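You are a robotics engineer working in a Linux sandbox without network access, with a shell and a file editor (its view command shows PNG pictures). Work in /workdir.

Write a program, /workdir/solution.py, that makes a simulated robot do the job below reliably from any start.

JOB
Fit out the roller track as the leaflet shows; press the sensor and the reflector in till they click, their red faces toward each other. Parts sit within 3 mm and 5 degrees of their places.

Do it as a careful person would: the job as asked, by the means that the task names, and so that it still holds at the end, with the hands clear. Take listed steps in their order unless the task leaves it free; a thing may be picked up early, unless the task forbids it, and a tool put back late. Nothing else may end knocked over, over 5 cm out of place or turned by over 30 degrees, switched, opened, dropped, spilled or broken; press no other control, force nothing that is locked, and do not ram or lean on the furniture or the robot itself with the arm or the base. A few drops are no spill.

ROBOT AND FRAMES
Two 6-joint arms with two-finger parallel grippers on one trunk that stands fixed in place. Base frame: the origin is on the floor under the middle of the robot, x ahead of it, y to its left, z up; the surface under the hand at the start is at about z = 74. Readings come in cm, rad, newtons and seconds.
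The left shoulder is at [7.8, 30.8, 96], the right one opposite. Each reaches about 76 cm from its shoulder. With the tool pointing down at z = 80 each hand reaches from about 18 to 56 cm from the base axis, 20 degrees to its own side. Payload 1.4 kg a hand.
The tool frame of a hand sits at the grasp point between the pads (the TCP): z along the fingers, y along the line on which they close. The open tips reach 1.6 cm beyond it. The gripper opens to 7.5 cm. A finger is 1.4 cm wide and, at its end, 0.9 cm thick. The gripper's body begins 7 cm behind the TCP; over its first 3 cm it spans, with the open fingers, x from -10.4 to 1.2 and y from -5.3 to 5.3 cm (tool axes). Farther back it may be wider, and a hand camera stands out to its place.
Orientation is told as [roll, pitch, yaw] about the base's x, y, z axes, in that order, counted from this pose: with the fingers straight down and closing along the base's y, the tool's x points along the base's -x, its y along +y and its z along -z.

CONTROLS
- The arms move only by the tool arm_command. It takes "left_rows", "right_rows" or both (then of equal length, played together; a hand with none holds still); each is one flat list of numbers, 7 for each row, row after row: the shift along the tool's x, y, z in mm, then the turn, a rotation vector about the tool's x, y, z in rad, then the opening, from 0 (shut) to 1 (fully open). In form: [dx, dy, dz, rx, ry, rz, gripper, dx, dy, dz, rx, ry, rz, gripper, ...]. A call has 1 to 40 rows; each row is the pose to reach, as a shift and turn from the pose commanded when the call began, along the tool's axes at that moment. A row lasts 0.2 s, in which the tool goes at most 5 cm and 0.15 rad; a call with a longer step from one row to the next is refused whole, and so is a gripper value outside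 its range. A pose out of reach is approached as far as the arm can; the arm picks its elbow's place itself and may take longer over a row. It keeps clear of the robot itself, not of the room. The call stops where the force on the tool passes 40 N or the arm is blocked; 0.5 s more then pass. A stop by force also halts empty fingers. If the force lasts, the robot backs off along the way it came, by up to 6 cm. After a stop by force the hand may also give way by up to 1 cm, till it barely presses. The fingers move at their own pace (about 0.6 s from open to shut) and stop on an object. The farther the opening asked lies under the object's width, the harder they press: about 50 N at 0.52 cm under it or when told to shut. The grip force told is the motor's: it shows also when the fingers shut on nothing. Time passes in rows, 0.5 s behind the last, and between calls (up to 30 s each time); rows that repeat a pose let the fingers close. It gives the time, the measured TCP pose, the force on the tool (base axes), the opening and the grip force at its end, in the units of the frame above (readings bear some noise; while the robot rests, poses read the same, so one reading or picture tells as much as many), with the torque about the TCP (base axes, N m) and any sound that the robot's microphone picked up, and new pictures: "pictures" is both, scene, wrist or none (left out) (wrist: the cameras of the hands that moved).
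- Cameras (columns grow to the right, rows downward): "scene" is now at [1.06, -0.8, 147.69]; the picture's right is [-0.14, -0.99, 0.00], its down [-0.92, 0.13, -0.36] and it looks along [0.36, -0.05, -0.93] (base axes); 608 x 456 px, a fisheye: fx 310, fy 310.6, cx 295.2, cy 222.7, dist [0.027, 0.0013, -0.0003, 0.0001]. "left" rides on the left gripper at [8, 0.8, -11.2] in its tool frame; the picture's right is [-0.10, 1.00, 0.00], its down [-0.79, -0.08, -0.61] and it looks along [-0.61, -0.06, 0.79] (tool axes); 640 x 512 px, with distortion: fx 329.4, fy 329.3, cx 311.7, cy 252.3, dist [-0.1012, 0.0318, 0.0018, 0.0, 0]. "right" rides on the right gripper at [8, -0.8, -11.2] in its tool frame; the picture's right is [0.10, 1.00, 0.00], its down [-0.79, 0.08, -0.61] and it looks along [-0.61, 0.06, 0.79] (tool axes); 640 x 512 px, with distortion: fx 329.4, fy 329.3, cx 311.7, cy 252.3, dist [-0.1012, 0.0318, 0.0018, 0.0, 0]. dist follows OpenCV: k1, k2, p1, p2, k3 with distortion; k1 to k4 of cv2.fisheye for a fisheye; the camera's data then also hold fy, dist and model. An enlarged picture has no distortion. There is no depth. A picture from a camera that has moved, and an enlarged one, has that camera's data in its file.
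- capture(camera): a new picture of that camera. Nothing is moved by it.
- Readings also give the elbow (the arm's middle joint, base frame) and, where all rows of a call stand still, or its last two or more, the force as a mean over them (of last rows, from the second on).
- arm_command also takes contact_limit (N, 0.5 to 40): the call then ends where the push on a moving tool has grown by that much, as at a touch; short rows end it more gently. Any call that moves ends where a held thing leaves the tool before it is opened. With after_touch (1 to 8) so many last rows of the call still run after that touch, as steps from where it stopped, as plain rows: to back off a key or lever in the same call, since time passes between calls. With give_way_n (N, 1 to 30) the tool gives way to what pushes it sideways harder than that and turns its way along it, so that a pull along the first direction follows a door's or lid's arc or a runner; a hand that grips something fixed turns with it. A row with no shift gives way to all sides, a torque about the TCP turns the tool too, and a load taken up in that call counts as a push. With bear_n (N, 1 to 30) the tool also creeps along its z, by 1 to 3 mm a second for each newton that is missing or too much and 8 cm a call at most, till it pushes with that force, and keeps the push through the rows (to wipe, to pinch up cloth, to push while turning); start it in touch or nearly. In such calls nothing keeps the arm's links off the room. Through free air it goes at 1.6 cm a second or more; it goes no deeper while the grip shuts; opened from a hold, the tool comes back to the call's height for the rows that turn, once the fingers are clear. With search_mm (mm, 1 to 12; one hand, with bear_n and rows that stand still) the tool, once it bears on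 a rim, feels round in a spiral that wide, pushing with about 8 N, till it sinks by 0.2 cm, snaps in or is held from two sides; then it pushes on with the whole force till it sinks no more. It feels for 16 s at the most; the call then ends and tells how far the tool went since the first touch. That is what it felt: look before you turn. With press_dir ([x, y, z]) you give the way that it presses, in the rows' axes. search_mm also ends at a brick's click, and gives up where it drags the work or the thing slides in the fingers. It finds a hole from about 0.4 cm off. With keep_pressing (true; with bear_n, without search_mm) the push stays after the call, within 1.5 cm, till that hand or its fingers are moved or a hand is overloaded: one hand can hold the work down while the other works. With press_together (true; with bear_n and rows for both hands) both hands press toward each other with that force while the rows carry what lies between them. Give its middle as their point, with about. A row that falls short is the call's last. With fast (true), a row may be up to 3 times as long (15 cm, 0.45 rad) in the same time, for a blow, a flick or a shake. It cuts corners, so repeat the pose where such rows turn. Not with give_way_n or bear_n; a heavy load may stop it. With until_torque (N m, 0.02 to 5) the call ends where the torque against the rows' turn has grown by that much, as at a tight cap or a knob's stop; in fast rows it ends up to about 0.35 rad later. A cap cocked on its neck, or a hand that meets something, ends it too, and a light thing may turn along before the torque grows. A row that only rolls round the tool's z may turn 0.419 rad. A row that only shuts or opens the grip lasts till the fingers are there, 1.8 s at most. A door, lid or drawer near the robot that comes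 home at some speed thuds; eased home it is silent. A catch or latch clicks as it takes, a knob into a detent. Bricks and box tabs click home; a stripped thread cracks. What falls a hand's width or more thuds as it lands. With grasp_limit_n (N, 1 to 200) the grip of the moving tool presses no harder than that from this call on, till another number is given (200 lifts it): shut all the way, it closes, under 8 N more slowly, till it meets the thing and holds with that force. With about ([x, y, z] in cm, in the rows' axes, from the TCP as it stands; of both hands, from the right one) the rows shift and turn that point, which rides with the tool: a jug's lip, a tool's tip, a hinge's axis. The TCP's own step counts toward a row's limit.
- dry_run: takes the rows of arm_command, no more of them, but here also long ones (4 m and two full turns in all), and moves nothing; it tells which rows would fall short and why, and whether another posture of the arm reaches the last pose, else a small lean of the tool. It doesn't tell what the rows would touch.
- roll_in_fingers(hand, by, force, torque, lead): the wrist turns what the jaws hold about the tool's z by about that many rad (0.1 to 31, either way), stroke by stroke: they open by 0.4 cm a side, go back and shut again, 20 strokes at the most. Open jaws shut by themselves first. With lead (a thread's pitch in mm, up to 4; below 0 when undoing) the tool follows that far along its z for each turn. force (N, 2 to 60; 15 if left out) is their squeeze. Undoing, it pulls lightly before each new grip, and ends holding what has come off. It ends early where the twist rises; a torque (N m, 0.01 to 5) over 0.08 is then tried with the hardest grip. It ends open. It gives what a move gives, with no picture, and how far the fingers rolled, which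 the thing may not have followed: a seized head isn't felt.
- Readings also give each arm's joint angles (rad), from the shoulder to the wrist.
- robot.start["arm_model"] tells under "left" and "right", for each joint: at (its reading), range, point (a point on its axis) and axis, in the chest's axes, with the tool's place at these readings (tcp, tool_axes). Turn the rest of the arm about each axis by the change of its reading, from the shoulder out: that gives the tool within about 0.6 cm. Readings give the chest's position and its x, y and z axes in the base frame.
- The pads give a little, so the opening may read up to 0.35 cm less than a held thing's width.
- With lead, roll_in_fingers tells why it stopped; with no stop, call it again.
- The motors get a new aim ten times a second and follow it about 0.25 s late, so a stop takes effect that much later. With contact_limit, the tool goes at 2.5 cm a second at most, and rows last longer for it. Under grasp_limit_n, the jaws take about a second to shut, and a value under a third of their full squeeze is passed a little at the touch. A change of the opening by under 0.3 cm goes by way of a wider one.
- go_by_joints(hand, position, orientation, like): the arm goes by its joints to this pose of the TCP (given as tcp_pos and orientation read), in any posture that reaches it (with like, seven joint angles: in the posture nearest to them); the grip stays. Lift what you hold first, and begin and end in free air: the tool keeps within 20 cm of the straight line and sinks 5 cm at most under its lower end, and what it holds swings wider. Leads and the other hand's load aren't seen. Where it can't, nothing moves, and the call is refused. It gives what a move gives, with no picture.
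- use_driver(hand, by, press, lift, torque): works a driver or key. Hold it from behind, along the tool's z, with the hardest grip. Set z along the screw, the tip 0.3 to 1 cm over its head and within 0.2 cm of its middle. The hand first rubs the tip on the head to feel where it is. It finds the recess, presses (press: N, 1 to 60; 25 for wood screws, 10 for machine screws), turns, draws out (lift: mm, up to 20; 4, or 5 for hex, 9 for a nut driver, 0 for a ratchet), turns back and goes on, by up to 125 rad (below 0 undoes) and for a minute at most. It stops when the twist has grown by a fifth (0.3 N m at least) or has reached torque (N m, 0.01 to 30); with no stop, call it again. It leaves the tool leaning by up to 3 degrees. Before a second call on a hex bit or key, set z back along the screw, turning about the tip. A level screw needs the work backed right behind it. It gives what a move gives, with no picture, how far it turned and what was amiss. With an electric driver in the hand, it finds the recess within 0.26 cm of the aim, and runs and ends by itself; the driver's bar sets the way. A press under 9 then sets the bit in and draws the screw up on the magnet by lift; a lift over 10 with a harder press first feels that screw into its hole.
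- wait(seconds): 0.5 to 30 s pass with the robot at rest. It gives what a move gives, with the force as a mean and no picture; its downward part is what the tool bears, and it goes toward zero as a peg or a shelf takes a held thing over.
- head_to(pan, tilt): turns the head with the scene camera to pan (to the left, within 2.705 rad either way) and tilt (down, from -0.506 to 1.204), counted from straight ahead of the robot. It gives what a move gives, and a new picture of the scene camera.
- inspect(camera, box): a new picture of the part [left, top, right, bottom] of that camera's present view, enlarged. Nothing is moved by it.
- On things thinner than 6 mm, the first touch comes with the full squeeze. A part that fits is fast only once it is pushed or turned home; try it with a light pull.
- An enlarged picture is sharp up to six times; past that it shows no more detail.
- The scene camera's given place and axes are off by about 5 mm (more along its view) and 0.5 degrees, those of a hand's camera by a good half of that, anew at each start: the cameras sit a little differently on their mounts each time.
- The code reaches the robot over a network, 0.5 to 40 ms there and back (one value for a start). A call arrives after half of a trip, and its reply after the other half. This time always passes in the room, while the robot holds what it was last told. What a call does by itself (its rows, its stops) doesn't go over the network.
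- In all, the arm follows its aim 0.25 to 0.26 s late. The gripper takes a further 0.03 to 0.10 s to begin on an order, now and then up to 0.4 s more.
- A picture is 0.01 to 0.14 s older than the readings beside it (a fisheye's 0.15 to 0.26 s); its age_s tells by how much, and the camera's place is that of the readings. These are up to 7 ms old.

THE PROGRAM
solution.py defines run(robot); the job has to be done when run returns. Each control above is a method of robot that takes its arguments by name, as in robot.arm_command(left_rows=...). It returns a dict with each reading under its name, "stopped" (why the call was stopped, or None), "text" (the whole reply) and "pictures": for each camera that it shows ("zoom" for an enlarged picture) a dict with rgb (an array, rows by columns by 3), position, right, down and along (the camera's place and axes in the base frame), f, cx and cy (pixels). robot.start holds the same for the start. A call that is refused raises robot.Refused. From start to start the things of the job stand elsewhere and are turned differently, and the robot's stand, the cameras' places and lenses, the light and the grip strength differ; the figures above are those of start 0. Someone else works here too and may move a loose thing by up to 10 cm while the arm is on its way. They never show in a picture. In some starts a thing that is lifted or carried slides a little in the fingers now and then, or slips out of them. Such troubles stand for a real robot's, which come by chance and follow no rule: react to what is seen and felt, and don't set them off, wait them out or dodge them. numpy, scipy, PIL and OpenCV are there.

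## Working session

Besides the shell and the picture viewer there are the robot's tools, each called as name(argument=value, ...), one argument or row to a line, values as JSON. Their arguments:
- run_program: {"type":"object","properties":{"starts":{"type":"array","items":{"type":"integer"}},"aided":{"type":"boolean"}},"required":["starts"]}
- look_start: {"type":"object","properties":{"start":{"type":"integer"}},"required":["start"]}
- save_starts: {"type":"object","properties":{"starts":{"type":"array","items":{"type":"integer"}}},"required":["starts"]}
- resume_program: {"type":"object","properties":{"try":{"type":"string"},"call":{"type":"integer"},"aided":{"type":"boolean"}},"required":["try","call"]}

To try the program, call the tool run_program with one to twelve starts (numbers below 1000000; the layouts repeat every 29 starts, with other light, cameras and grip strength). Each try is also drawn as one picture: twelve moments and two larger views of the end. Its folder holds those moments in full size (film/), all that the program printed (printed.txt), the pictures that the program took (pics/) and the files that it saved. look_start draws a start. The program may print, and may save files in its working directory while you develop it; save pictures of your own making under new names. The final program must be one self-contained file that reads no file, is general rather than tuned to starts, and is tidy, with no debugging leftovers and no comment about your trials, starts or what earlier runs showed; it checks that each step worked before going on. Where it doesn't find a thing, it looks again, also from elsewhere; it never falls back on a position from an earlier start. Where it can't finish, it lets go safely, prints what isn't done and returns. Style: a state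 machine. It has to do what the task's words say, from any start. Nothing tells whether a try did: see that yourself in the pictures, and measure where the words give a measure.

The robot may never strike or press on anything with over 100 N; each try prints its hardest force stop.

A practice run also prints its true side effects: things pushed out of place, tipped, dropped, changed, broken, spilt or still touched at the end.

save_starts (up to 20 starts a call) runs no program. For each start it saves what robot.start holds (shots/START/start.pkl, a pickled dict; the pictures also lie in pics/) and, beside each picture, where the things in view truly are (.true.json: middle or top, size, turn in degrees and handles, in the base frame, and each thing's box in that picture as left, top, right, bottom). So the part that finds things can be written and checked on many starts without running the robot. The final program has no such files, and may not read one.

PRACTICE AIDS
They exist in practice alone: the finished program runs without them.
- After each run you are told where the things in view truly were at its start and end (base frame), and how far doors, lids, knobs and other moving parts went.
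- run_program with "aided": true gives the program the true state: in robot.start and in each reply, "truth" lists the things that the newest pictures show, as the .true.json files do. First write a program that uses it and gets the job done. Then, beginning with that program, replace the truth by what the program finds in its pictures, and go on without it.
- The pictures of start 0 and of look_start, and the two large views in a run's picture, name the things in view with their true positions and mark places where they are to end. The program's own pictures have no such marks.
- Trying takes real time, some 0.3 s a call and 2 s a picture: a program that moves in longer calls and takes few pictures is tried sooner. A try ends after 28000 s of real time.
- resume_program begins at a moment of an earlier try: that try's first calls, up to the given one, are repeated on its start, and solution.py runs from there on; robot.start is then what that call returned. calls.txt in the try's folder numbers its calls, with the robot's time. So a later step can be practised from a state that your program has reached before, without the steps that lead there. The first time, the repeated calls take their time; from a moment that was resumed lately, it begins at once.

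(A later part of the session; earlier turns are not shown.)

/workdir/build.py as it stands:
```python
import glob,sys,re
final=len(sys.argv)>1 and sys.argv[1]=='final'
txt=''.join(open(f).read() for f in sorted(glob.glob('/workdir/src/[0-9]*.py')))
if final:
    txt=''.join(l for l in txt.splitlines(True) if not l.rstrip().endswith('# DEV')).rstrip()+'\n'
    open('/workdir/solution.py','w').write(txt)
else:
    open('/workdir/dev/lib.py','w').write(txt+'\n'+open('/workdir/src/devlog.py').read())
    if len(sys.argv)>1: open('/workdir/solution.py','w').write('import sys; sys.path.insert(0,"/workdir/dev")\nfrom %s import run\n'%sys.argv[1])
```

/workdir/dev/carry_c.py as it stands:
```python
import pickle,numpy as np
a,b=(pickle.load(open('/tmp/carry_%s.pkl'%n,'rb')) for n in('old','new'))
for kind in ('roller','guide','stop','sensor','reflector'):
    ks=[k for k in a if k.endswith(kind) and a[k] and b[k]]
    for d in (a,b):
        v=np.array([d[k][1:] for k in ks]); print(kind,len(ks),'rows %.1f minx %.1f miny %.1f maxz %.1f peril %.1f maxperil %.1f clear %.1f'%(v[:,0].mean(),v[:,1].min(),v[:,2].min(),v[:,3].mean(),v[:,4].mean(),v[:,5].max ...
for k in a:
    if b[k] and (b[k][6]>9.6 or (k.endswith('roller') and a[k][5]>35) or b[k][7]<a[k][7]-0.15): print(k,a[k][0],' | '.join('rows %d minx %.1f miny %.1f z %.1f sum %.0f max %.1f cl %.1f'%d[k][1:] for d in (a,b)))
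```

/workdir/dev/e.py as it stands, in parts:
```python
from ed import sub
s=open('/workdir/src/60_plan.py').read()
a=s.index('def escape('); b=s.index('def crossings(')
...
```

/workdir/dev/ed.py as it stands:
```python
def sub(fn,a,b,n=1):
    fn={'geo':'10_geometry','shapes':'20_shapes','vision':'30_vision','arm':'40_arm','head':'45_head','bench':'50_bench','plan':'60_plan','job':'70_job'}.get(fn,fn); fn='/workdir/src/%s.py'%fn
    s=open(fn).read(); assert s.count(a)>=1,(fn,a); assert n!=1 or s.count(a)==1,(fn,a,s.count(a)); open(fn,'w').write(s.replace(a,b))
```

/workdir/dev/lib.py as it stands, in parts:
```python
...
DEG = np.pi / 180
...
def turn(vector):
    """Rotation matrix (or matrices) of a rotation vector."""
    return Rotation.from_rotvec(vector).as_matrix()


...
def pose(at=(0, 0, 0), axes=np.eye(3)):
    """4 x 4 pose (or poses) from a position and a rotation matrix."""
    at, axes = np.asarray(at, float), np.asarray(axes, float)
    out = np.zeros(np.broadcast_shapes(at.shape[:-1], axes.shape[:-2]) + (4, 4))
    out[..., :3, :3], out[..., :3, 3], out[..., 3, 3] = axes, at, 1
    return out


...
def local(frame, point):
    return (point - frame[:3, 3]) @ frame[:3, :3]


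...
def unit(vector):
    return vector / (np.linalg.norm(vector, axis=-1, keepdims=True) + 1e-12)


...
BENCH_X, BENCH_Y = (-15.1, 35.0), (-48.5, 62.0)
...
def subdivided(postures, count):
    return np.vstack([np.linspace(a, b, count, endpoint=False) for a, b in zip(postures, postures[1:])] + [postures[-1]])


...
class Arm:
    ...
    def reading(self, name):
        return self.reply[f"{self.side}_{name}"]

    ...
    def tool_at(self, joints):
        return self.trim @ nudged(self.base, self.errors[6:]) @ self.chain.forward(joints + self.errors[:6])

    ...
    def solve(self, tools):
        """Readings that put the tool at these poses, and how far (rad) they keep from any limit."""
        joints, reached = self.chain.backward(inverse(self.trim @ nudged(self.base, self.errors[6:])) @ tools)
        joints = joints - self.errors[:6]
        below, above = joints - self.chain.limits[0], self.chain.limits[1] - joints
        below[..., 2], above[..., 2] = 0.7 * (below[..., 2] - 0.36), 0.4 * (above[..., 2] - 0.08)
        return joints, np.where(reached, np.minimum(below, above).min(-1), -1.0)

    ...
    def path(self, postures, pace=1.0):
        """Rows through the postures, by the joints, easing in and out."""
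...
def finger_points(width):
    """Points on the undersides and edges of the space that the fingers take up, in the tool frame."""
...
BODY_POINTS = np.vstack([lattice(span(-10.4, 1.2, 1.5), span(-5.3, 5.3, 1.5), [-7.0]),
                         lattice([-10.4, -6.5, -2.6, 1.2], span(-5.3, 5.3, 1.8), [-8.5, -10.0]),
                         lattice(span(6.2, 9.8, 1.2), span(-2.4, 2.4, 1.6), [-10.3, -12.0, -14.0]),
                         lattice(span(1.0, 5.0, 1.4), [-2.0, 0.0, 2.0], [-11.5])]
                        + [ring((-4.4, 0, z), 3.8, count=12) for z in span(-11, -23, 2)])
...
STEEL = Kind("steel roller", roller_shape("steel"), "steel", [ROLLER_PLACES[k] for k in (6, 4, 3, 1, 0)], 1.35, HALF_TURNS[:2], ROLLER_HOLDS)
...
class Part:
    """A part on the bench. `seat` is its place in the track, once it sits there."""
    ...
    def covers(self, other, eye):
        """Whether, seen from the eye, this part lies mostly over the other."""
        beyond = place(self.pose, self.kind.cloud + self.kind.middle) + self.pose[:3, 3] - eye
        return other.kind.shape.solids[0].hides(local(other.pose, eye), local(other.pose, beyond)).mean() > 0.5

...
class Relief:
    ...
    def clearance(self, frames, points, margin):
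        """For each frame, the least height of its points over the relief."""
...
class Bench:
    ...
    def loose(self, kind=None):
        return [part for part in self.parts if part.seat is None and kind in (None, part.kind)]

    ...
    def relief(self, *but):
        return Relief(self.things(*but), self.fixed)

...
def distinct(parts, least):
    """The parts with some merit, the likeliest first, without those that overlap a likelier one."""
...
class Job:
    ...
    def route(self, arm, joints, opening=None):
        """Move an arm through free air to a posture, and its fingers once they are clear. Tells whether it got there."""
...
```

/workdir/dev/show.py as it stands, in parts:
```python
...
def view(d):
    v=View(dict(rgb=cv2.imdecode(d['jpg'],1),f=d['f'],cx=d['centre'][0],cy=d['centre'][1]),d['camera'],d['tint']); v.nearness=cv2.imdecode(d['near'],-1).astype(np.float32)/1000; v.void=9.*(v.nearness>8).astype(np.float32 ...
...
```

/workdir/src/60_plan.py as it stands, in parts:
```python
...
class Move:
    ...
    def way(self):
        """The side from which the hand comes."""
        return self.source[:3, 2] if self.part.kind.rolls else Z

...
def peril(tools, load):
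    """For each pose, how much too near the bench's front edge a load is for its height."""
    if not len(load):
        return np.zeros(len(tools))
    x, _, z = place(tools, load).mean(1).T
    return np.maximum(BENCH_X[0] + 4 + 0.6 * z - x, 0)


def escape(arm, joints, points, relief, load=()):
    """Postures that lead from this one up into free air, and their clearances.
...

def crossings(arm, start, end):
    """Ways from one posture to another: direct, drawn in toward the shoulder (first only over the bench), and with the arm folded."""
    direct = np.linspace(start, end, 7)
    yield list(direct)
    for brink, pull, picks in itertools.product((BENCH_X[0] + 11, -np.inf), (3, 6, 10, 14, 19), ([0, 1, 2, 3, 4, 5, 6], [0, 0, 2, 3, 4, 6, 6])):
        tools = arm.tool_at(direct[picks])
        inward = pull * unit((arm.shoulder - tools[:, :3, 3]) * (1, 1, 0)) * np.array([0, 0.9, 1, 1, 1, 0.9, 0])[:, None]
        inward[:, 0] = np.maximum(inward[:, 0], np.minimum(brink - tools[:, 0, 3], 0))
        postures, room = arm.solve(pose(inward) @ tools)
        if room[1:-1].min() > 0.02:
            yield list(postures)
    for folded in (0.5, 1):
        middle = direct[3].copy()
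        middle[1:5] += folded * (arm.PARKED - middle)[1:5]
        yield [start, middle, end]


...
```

```bash
cd /workdir/dev; python - <<'E'
import re
s=open('/workdir/src/60_plan.py').read()
a=s.index('def crossings('); 
s=s[:a]+'''def crossings(arm, start, end, loaded):
    """Ways from one posture to another: direct, drawn in toward the shoulder, and with the arm folded.

    With a load, they are first tried well back from the bench's edge.
    """
    direct, brinks = np.linspace(start, end, 7), [BENCH_X[0] + 11] * loaded + [-np.inf]
    for brink, pull, picks in itertools.product(brinks, (0, 3, 6, 10, 14, 19), ([0, 1, 2, 3, 4, 5, 6], [0, 0, 2, 3, 4, 6, 6])):
        tools = arm.tool_at(direct[picks])
        shifts = pull * unit((arm.shoulder - tools[:, :3, 3]) * (1, 1, 0)) * np.array([0, 0.9, 1, 1, 1, 0.9, 0])[:, None]
        shifts[1:-1, 0] = np.maximum(shifts[1:-1, 0], brink - tools[1:-1, 0, 3])
        postures, room = arm.solve(pose(shifts) @ tools)
        shifted = shifts.any(1)
        if (room[shifted] > 0.02).all():
            yield list(np.where(shifted[:, None], postures, direct[picks]))
    for folded in (0.5, 1):
        middle = direct[3].copy()
        middle[1:5] += folded * (arm.PARKED - middle)[1:5]
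        yield [start, middle, end]


def plan_route(arm, goal, opening, relief, load):
    """Legs (lists of postures) from here to the goal: up, across and down; none if there is no way.

    A load is kept low and over the bench.
    """
    present, points = (np.vstack([finger_points(round(max(width, arm.reading("width")), 1))[::2], BODY_POINTS, load]) for width in (0, opening))
    routes, escapes = [], [escape(arm, arm.aim, present, relief, load), escape(arm, goal, points, relief)]
    for margin, heights in ((2.0, (2.5, 4.5, 7.0, 10.5)), (2.0, (13.5,)), (1.0, (4.5, 7.0, 10.5, 13.5))):
        for height in heights:
            up, down = (postures[:1 + np.argmax(np.minimum(clearances, height))] for postures, clearances in escapes)
            for across in crossings(arm, up[-1], down[-1], len(load) > 0):
                tools = arm.tool_at(subdivided(across, 42 // (len(across) - 1)))
                if relief.clearance(tools, points, margin).min() > 0.9 * margin:
                    risk = peril(arm.tool_at(arm.path(up + across + down[::-1])), load).sum()
                    routes.append((tools[:, 2, 3].mean() + risk / 4, [up, across, down[::-1]]))
                    break
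        if routes:
            return min(routes, key=lambda route: route[0])[1]
    return []
'''
open('/workdir/src/60_plan.py','w').write(s)
E
cd ..; python build.py go; cd dev; time python carry_t.py /tmp/carry_new.pkl > /tmp/o.txt; head -1 /tmp/o.txt; python carry_c.py; python carry_1.py 049_start214/0245  052_start305/0158 049_start215/0041 049_start204/0155| grep -v "^\[("
```

```text
316 0
roller 195 rows 27.1 minx -14.1 miny -31.4 maxz 12.2 peril 8.5 maxperil 8.4 clear -1.1
roller 195 rows 27.5 minx -14.1 miny -31.2 maxz 12.0 peril 6.9 maxperil 8.9 clear -1.1
guide 46 rows 36.7 minx -16.6 miny -45.8 maxz 15.9 peril 64.1 maxperil 19.2 clear 1.7
guide 46 rows 36.2 minx -12.6 miny -45.8 maxz 15.4 peril 43.0 maxperil 9.0 clear 1.7
stop 22 rows 17.6 minx -0.0 miny -38.8 maxz 12.0 peril 0.0 maxperil 0.0 clear 1.6
stop 22 rows 17.6 minx -0.0 miny -38.8 maxz 12.0 peril 0.0 maxperil 0.0 clear 1.6
sensor 27 rows 31.7 minx -12.2 miny -46.9 maxz 13.7 peril 143.0 maxperil 15.5 clear 1.8
sensor 27 rows 33.1 minx -11.6 miny -46.9 maxz 12.8 peril 77.6 maxperil 9.5 clear 1.7
reflector 26 rows 29.4 minx -11.3 miny -47.4 maxz 13.5 peril 14.3 maxperil 8.5 clear 1.7
reflector 26 rows 29.8 minx -11.3 miny -47.4 maxz 13.2 peril 8.3 maxperil 6.0 clear 1.7
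049_start204/0155 brake roller [-12.5   3.5   4. ] rows 30 minx -12.7 miny 3.5 z 12.3 sum 119 max 7.1 cl 1.3 | rows 33 minx -12.5 miny 3.1 z 13.8 sum 102 max 8.9 cl 1.3
049_start213/0044 brake roller [-12.9  37.1   4.1] rows 27 minx -13.0 miny 5.3 z 12.3 sum 40 max 6.4 cl 1.3 | rows 31 minx -13.0 miny 5.3 z 9.7 sum 22 max 4.9 cl 1.3
049_start213/0310 steel roller [20.1 31.1  4.3] rows 43 minx -3.9 miny -10.7 z 15.7 sum 48 max 6.1 cl 1.3 | rows 42 minx -2.5 miny -10.7 z 15.6 sum 36 max 4.8 cl 1.3
049_start214/0245 steel roller [-12.9  47.8   4.4] rows 30 minx -13.0 miny 1.3 z 12.3 sum 46 max 8.0 cl 1.3 | rows 30 minx -13.0 miny 1.3 z 12.3 sum 43 max 8.0 cl 1.3
049_start215/0041 brake roller [-13.2  18.8   4.2] rows 29 minx -13.2 miny -6.7 z 12.3 sum 124 max 7.3 cl 1.3 | rows 30 minx -13.2 miny -6.7 z 15.3 sum 105 max 8.3 cl 1.3
049_start216/0045 steel roller [-0.  11.6  5.2] rows 24 minx -0.0 miny 11.6 z 11.9 sum 0 max 0.0 cl 2.5 | rows 30 minx -3.1 miny 11.6 z 8.9 sum 0 max 0.0 cl 2.1
049_start216/0280 steel roller [-12.5  28.    4.1] rows 27 minx -12.5 miny -10.7 z 12.3 sum 38 max 6.0 cl 1.3 | rows 29 minx -12.5 miny -10.7 z 12.3 sum 30 max 6.0 cl 1.3
049_start221/0234 steel roller [-14.1  14.3   4. ] rows 23 minx -14.1 miny 1.3 z 12.3 sum 93 max 8.4 cl 1.3 | rows 23 minx -14.1 miny 1.3 z 12.3 sum 93 max 8.4 cl 1.3
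049_start221/0570 sensor [ -4.1 -38.7   6.1] rows 21 minx -7.6 miny -38.7 z 15.0 sum 76 max 9.5 cl 1.9 | rows 20 minx -7.6 miny -38.7 z 13.5 sum 65 max 8.0 cl 1.7
049_start222/0197 steel roller [-12.9  36.2   4.1] rows 32 minx -12.9 miny 1.3 z 12.3 sum 52 max 6.4 cl 1.3 | rows 33 minx -12.9 miny 1.3 z 12.3 sum 36 max 6.4 cl 1.3
049_start224/0085 brake roller [-11.7  18.3   4.2] rows 30 minx -11.7 miny -6.7 z 12.3 sum 113 max 6.3 cl 1.3 | rows 30 minx -11.4 miny -6.7 z 15.3 sum 89 max 7.5 cl 1.3
052_start225/0367 steel roller [20.8 30.5  4.6] rows 42 minx -4.4 miny -10.7 z 15.5 sum 48 max 4.8 cl 1.3 | rows 41 minx -2.7 miny -10.7 z 15.4 sum 34 max 3.3 cl 1.3
052_start228/0315 steel roller [-11.4  20.4   4.5] rows 25 minx -11.9 miny 9.3 z 10.8 sum 77 max 6.4 cl 1.3 | rows 26 minx -10.9 miny 9.3 z 12.3 sum 34 max 5.0 cl 1.3
052_start301/0282 steel roller [-13.   47.9   4.4] rows 30 minx -13.0 miny 1.3 z 12.3 sum 46 max 8.1 cl 1.3 | rows 30 minx -13.0 miny 1.3 z 12.3 sum 44 max 8.1 cl 1.3
052_start302/0043 brake roller [-13.1  18.8   4.2] rows 29 minx -13.1 miny -6.7 z 12.3 sum 120 max 7.0 cl 1.3 | rows 30 minx -13.1 miny -6.7 z 15.3 sum 103 max 8.2 cl 1.3
052_start303/0321 steel roller [-12.4  28.    4.2] rows 27 minx -12.4 miny -10.7 z 12.3 sum 39 max 6.1 cl 1.3 | rows 29 minx -12.4 miny -10.7 z 12.3 sum 31 max 6.1 cl 1.3
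052_start305/0158 steel roller [-11.8   2.    4.1] rows 35 minx -13.4 miny -11.7 z 12.3 sum 169 max 7.9 cl 1.3 | rows 36 minx -11.8 miny -10.7 z 15.3 sum 134 max 8.3 cl 1.3
049_start214/0245 [0.67 0.74 0.  ]
   [[-13.0, 47.8, 3.6], [-13.0, 47.8, 5.1], [-13.0, 47.8, 6.6], [-13.0, 47.8, 8.1]]
   [[-13.0, 47.8, 8.1], [-3.9, 43.8, 9.4], [-0.6, 37.6, 10.4], [3.3, 29.6, 11.2], [4.8, 20.3, 11.8], [3.8, 10.7, 12.2], [0.1, 1.3, 12.3]]
   [[0.1, 1.3, 12.3], [0.1, 1.3, 10.8], [0.1, 1.3, 9.3], [0.1, 1.3, 7.8]]
052_start305/0158 [-0.46  0.89  0.  ]
   [[-11.8, 2.0, 3.6], [-11.8, 2.0, 5.1], [-11.8, 2.0, 6.6], [-11.8, 2.0, 8.1], [-11.8, 2.0, 9.6]]
   [[-11.8, 2.0, 9.6], [-4.0, -2.6, 10.6], [-4.2, -5.0, 11.6], [-4.3, -7.0, 12.6], [-4.4, -8.7, 13.5], [-4.5, -10.3, 14.4], [0.1, -10.7, 15.3]]
   [[0.1, -10.7, 15.3], [0.1, -10.7, 13.8], [0.1, -10.7, 12.3], [0.1, -10.7, 10.8], [0.1, -10.7, 9.3], [0.1, -10.7, 7.8]]
049_start215/0041 [-0.05  1.    0.  ]
   [[-13.2, 18.8, 3.7], [-13.2, 18.8, 5.2], [-13.2, 18.8, 6.7], [-13.2, 18.8, 8.2]]
   [[-13.2, 18.8, 8.2], [-9.5, 15.0, 9.6], [-6.4, 10.9, 10.9], [-3.9, 6.6, 12.1], [-2.0, 2.2, 13.3], [-0.7, -2.3, 14.3], [0.1, -6.7, 15.3]]
   [[0.1, -6.7, 15.3], [0.1, -6.7, 13.8], [0.1, -6.7, 12.3], [0.1, -6.7, 10.8], [0.1, -6.7, 9.3], [0.1, -6.7, 7.8]]
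049_start204/0155 [-0.12 -0.99 -0.  ]
   [[-12.5, 3.5, 3.5], [-12.5, 3.5, 5.0], [-12.5, 3.5, 6.5], [-12.5, 3.5, 8.0], [-12.5, 3.5, 9.5]]
   [[-12.5, 3.5, 9.5], [-4.1, 3.5, 10.4], [-4.1, 3.6, 11.2], [-4.1, 3.8, 12.0], [-4.1, 4.1, 12.7], [-2.2, 4.6, 13.3], [0.1, 5.3, 13.8]]
   [[0.1, 5.3, 13.8], [0.1, 5.3, 12.3], [0.1, 5.3, 10.8], [0.1, 5.3, 9.3], [0.1, 5.3, 7.8]]
real	0m49.712s
user	0m47.324s
sys	0m2.334s
```

```bash
cd /workdir; grep -n "survey \|MOVE\|SETBACK" runs/052_start305/log.txt | grep -v "==" | sed -e 's/sid \[[^]]*\] m[0-9.]*;//g; s/end \[[^]]*\] m[0-9.]*;//g; s/ref \[[^]]*\] m[0-9.]*;*//g; s/sen \[[^]]*\] m[0-9.]*;*//g' | awk '{k=$0; sub(/^[0-9]+: +f[0-9]+/,"",k); if(k!=p) print; p=k}' | cut -c1-150 | tail -48
```

```text
545:  MOVE steel roller right from [-0.5 1.3 5.2] to [0.0 -10.7 4.5] cost 8.8 tilt 28/29 spin 0 pad [-0.0 0.0] depth 1.55 gap 0.50/0.50
608:  MOVE steel roller left from [19.5 38.0 1.1] to [0.0 9.3 4.5] cost 8.2 tilt 44/45 spin 0 pad [0.0 0.0] depth 1.40 gap 1.30/0.50
681:  # SETBACK the steel roller has left its place
684:  f175 survey     
692:  f179 survey      ste [0.0 -3.0 6.2] m0.39
694:  MOVE steel roller left from [0.0 -3.0 6.2] to [0.0 1.3 4.5] cost 5.2 tilt 25/29 spin 0 pad [0.0 0.0] depth 1.40 gap 0.80/0.50
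702:  MOVE steel roller left from [-0.0 -2.7 4.6] to [0.0 1.3 4.5] cost 20.9 tilt 13/15 spin 0 pad [-2.5 0.0] depth 1.75 gap 0.12/0.50
721:  MOVE steel roller left from [-0.1 -2.8 4.7] to [0.0 1.3 4.5] cost 28.5 tilt 24/22 spin 6 pad [0.0 0.0] depth 1.25 gap 0.10/0.50
734:  MOVE steel roller left from [0.1 -2.7 4.3] to [0.0 1.3 4.5] cost 27.8 tilt 23/22 spin 0 pad [1.6 0.0] depth 1.40 gap 0.10/0.50
810:  # SETBACK the steel roller has left its place
813:  f214 survey     
838:  f226 survey      ste [26.9 -49.4 1.1] m0.41
840:  # SETBACK no steel roller can be gripped
843:  f227 survey     
852:  f231 survey      ste [-15.0 -33.1 1.9] m0.40
854:  MOVE steel roller right from [-15.0 -33.1 1.9] to [0.0 -2.7 4.5] cost 4.2 tilt 10/22 spin 0 pad [0.0 0.0] depth 1.25 gap 1.30/0.50
865:  # SETBACK the steel roller is not where it was seen
868:  f236 survey     
903:  f256 survey      ste [-15.2 -25.0 1.1] m0.40
905:  MOVE steel roller left from [-15.2 -25.0 1.1] to [0.0 -2.7 4.5] cost 6.1 tilt 29/29 spin 0 pad [-1.6 0.0] depth 1.40 gap 1.30/0.50
916:  # SETBACK the steel roller is not where it was seen
919:  f261 survey     
938:  f271 survey      ste [-0.1 9.7 6.7] m0.45
940:  MOVE steel roller left from [-0.1 9.7 6.7] to [0.0 -2.7 4.5] cost 3.7 tilt 16/22 spin 0 pad [0.0 0.0] depth 1.25 gap 1.30/0.50
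948:  MOVE steel roller left from [-0.1 9.3 5.0] to [0.0 -2.7 4.5] cost 9.9 tilt 12/15 spin 0 pad [-2.5 0.0] depth 1.40 gap 0.50/0.50
1021:  # SETBACK the steel roller has left its place
1024:  f292 survey     
1033:  f296 survey      ste [-16.2 44.2 1.7] m0.39
1035:  MOVE steel roller left from [-16.2 44.2 1.7] to [0.0 9.3 4.5] cost 2.7 tilt 11/7 spin 0 pad [0.0 0.0] depth 0.95 gap 1.30/0.50
1047:  # SETBACK the steel roller is not where it was seen
1050:  f302 survey     
1075:  f316 survey      ste [26.7 -48.6 1.5] m0.40
1077:  MOVE steel roller left from [0.0 1.3 4.5] to [0.0 9.3 4.5] cost 41.4 tilt 15/15 spin 0 pad [0.0 0.0] depth 1.10 gap 0.50/0.50
1139:  MOVE steel roller right from [26.7 -48.6 1.5] to [0.0 1.3 4.5] cost 32.9 tilt 54/59 spin 6 pad [-0.8 0.0] depth 1.75 gap 0.12/0.12
1142:  # SETBACK the hand does not get to the steel roller
1144:  MOVE steel roller right from [26.7 -48.6 1.5] to [0.0 1.3 4.5] cost 37.0 tilt 54/59 spin 6 pad [-0.8 0.0] depth 1.75 gap 0.12/0.12
1146:  # SETBACK the hand does not get to the steel roller
1148:  MOVE steel roller right from [26.7 -48.6 1.5] to [0.0 1.3 4.5] cost 41.0 tilt 54/59 spin 6 pad [-0.8 0.0] depth 1.75 gap 0.12/0.12
1150:  # SETBACK the hand does not get to the steel roller
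1152:  MOVE steel roller right from [26.7 -48.6 1.5] to [0.0 1.3 4.5] cost 45.0 tilt 54/59 spin 6 pad [-0.8 0.0] depth 1.75 gap 0.12/0.12
1154:  # SETBACK the hand does not get to the steel roller
1156:  MOVE steel roller right from [26.7 -48.6 1.5] to [0.0 1.3 4.5] cost 49.0 tilt 54/59 spin 6 pad [-0.8 0.0] depth 1.75 gap 0.12/0.12
1158:  # SETBACK the hand does not get to the steel roller
1160:  MOVE steel roller right from [26.7 -48.6 1.5] to [-8.1 -20.6 1.1] ASIDE cost 49.3 tilt 49/52 spin 19 pad [-3.3 0.0] depth 1.75 gap 0.12/1.30
1173:  # SETBACK the steel roller is not where it was seen
1176:  f333 survey     
1197:  f344 survey      ste [-0.3 12.9 6.3] m0.37
1199:  MOVE steel roller left from [-0.3 12.9 6.3] to [0.0 1.3 4.5] cost 4.6 tilt 20/15 spin 0 pad [0.0 0.0] depth 1.40 gap 1.30/0.50
```

```bash
cd /workdir/dev; python - <<'E'
from ed import sub
sub('bench', '''        found = distinct([part for part in found if not self.printed(part)], 0.07)[:3 + len(kind.places)]''',
 '''        found = distinct(filter(self.bears, found), 0.07)[:3 + len(kind.places)]''')
sub('bench', '''        return distinct(found, 0.1)

    def printed(self, part):
        """Whether the part would lie within the leaflet, and so is only one of its pictures."""
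        depth, side, _ = local(self.leaflet, part.middle)
        return depth > -0.3 and abs(side) < 21
''', '''        return distinct(filter(self.bears, found), 0.1)

    def bears(self, part):
        """Whether a part can lie there. The bench's bright edge and the leaflet's pictures may look like one."""
        (x, y, _), (depth, side, _) = part.middle, local(self.leaflet, part.middle)
        return x > BENCH_X[0] + 0.3 and y > BENCH_Y[0] + 0.2 and not (depth > -0.3 and abs(side) < 21)
''')
sub('job', '''                    doubles = any(part.covers(other, view.eye) for other in self.bench.parts if other.seat is None or other.kind is part.kind)
''', '''                    doubles = (any(part.covers(other, view.eye) for other in self.bench.loose())
                               or any(part.covers(other, part.middle + 30 * Z) for other in self.bench.parts if other.kind is part.kind))
''')
E
cd ..; python build.py go; cat > dev/cov_t.py <<'E'
from tk import *
seat=Part(STEEL,pose((0,-2.7,4.47)),1)
for at,yaw in (((0,-3,6.2),0),((-.1,-2.3,6.7),0),((-.3,-3.1,6.3),0),((0,-.7,5.4),0),((0,-2.7,6.7),90),((0,-2.7,6.7),30)):
    p=Part(STEEL,pose(at,turn(Z*yaw*DEG)),1); print(at,yaw,p.covers(seat,p.middle+30*Z))
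E
cd dev; python cov_t.py; grep -n "printed" ../src/*.py; grep -ho "survey .*" ../runs/0[45]*/log.txt | grep -o "[a-z]\{3\} \[[^]]*\] m0.[5-9]" | tr -d '[]' | awk '$2<-14.2 || $3<-47.3' | sort | uniq -c | sort -k3,3n | head -20
```

```text
(0, -3, 6.2) 0 True
(-0.1, -2.3, 6.7) 0 True
(-0.3, -3.1, 6.3) 0 True
(0, -0.7, 5.4) 0 False
(0, -2.7, 6.7) 90 False
(0, -2.7, 6.7) 30 True
../src/30_vision.py:118:        """Note the edges of known shapes, and printed faces, so that they are not taken for parts."""
      2 ref -5.5 -47.5 2.9 m0.5
```

```bash
cd /workdir; cat dev/cfg.json; cp -r src /tmp/src_ctx14b
```

```text
{}
```

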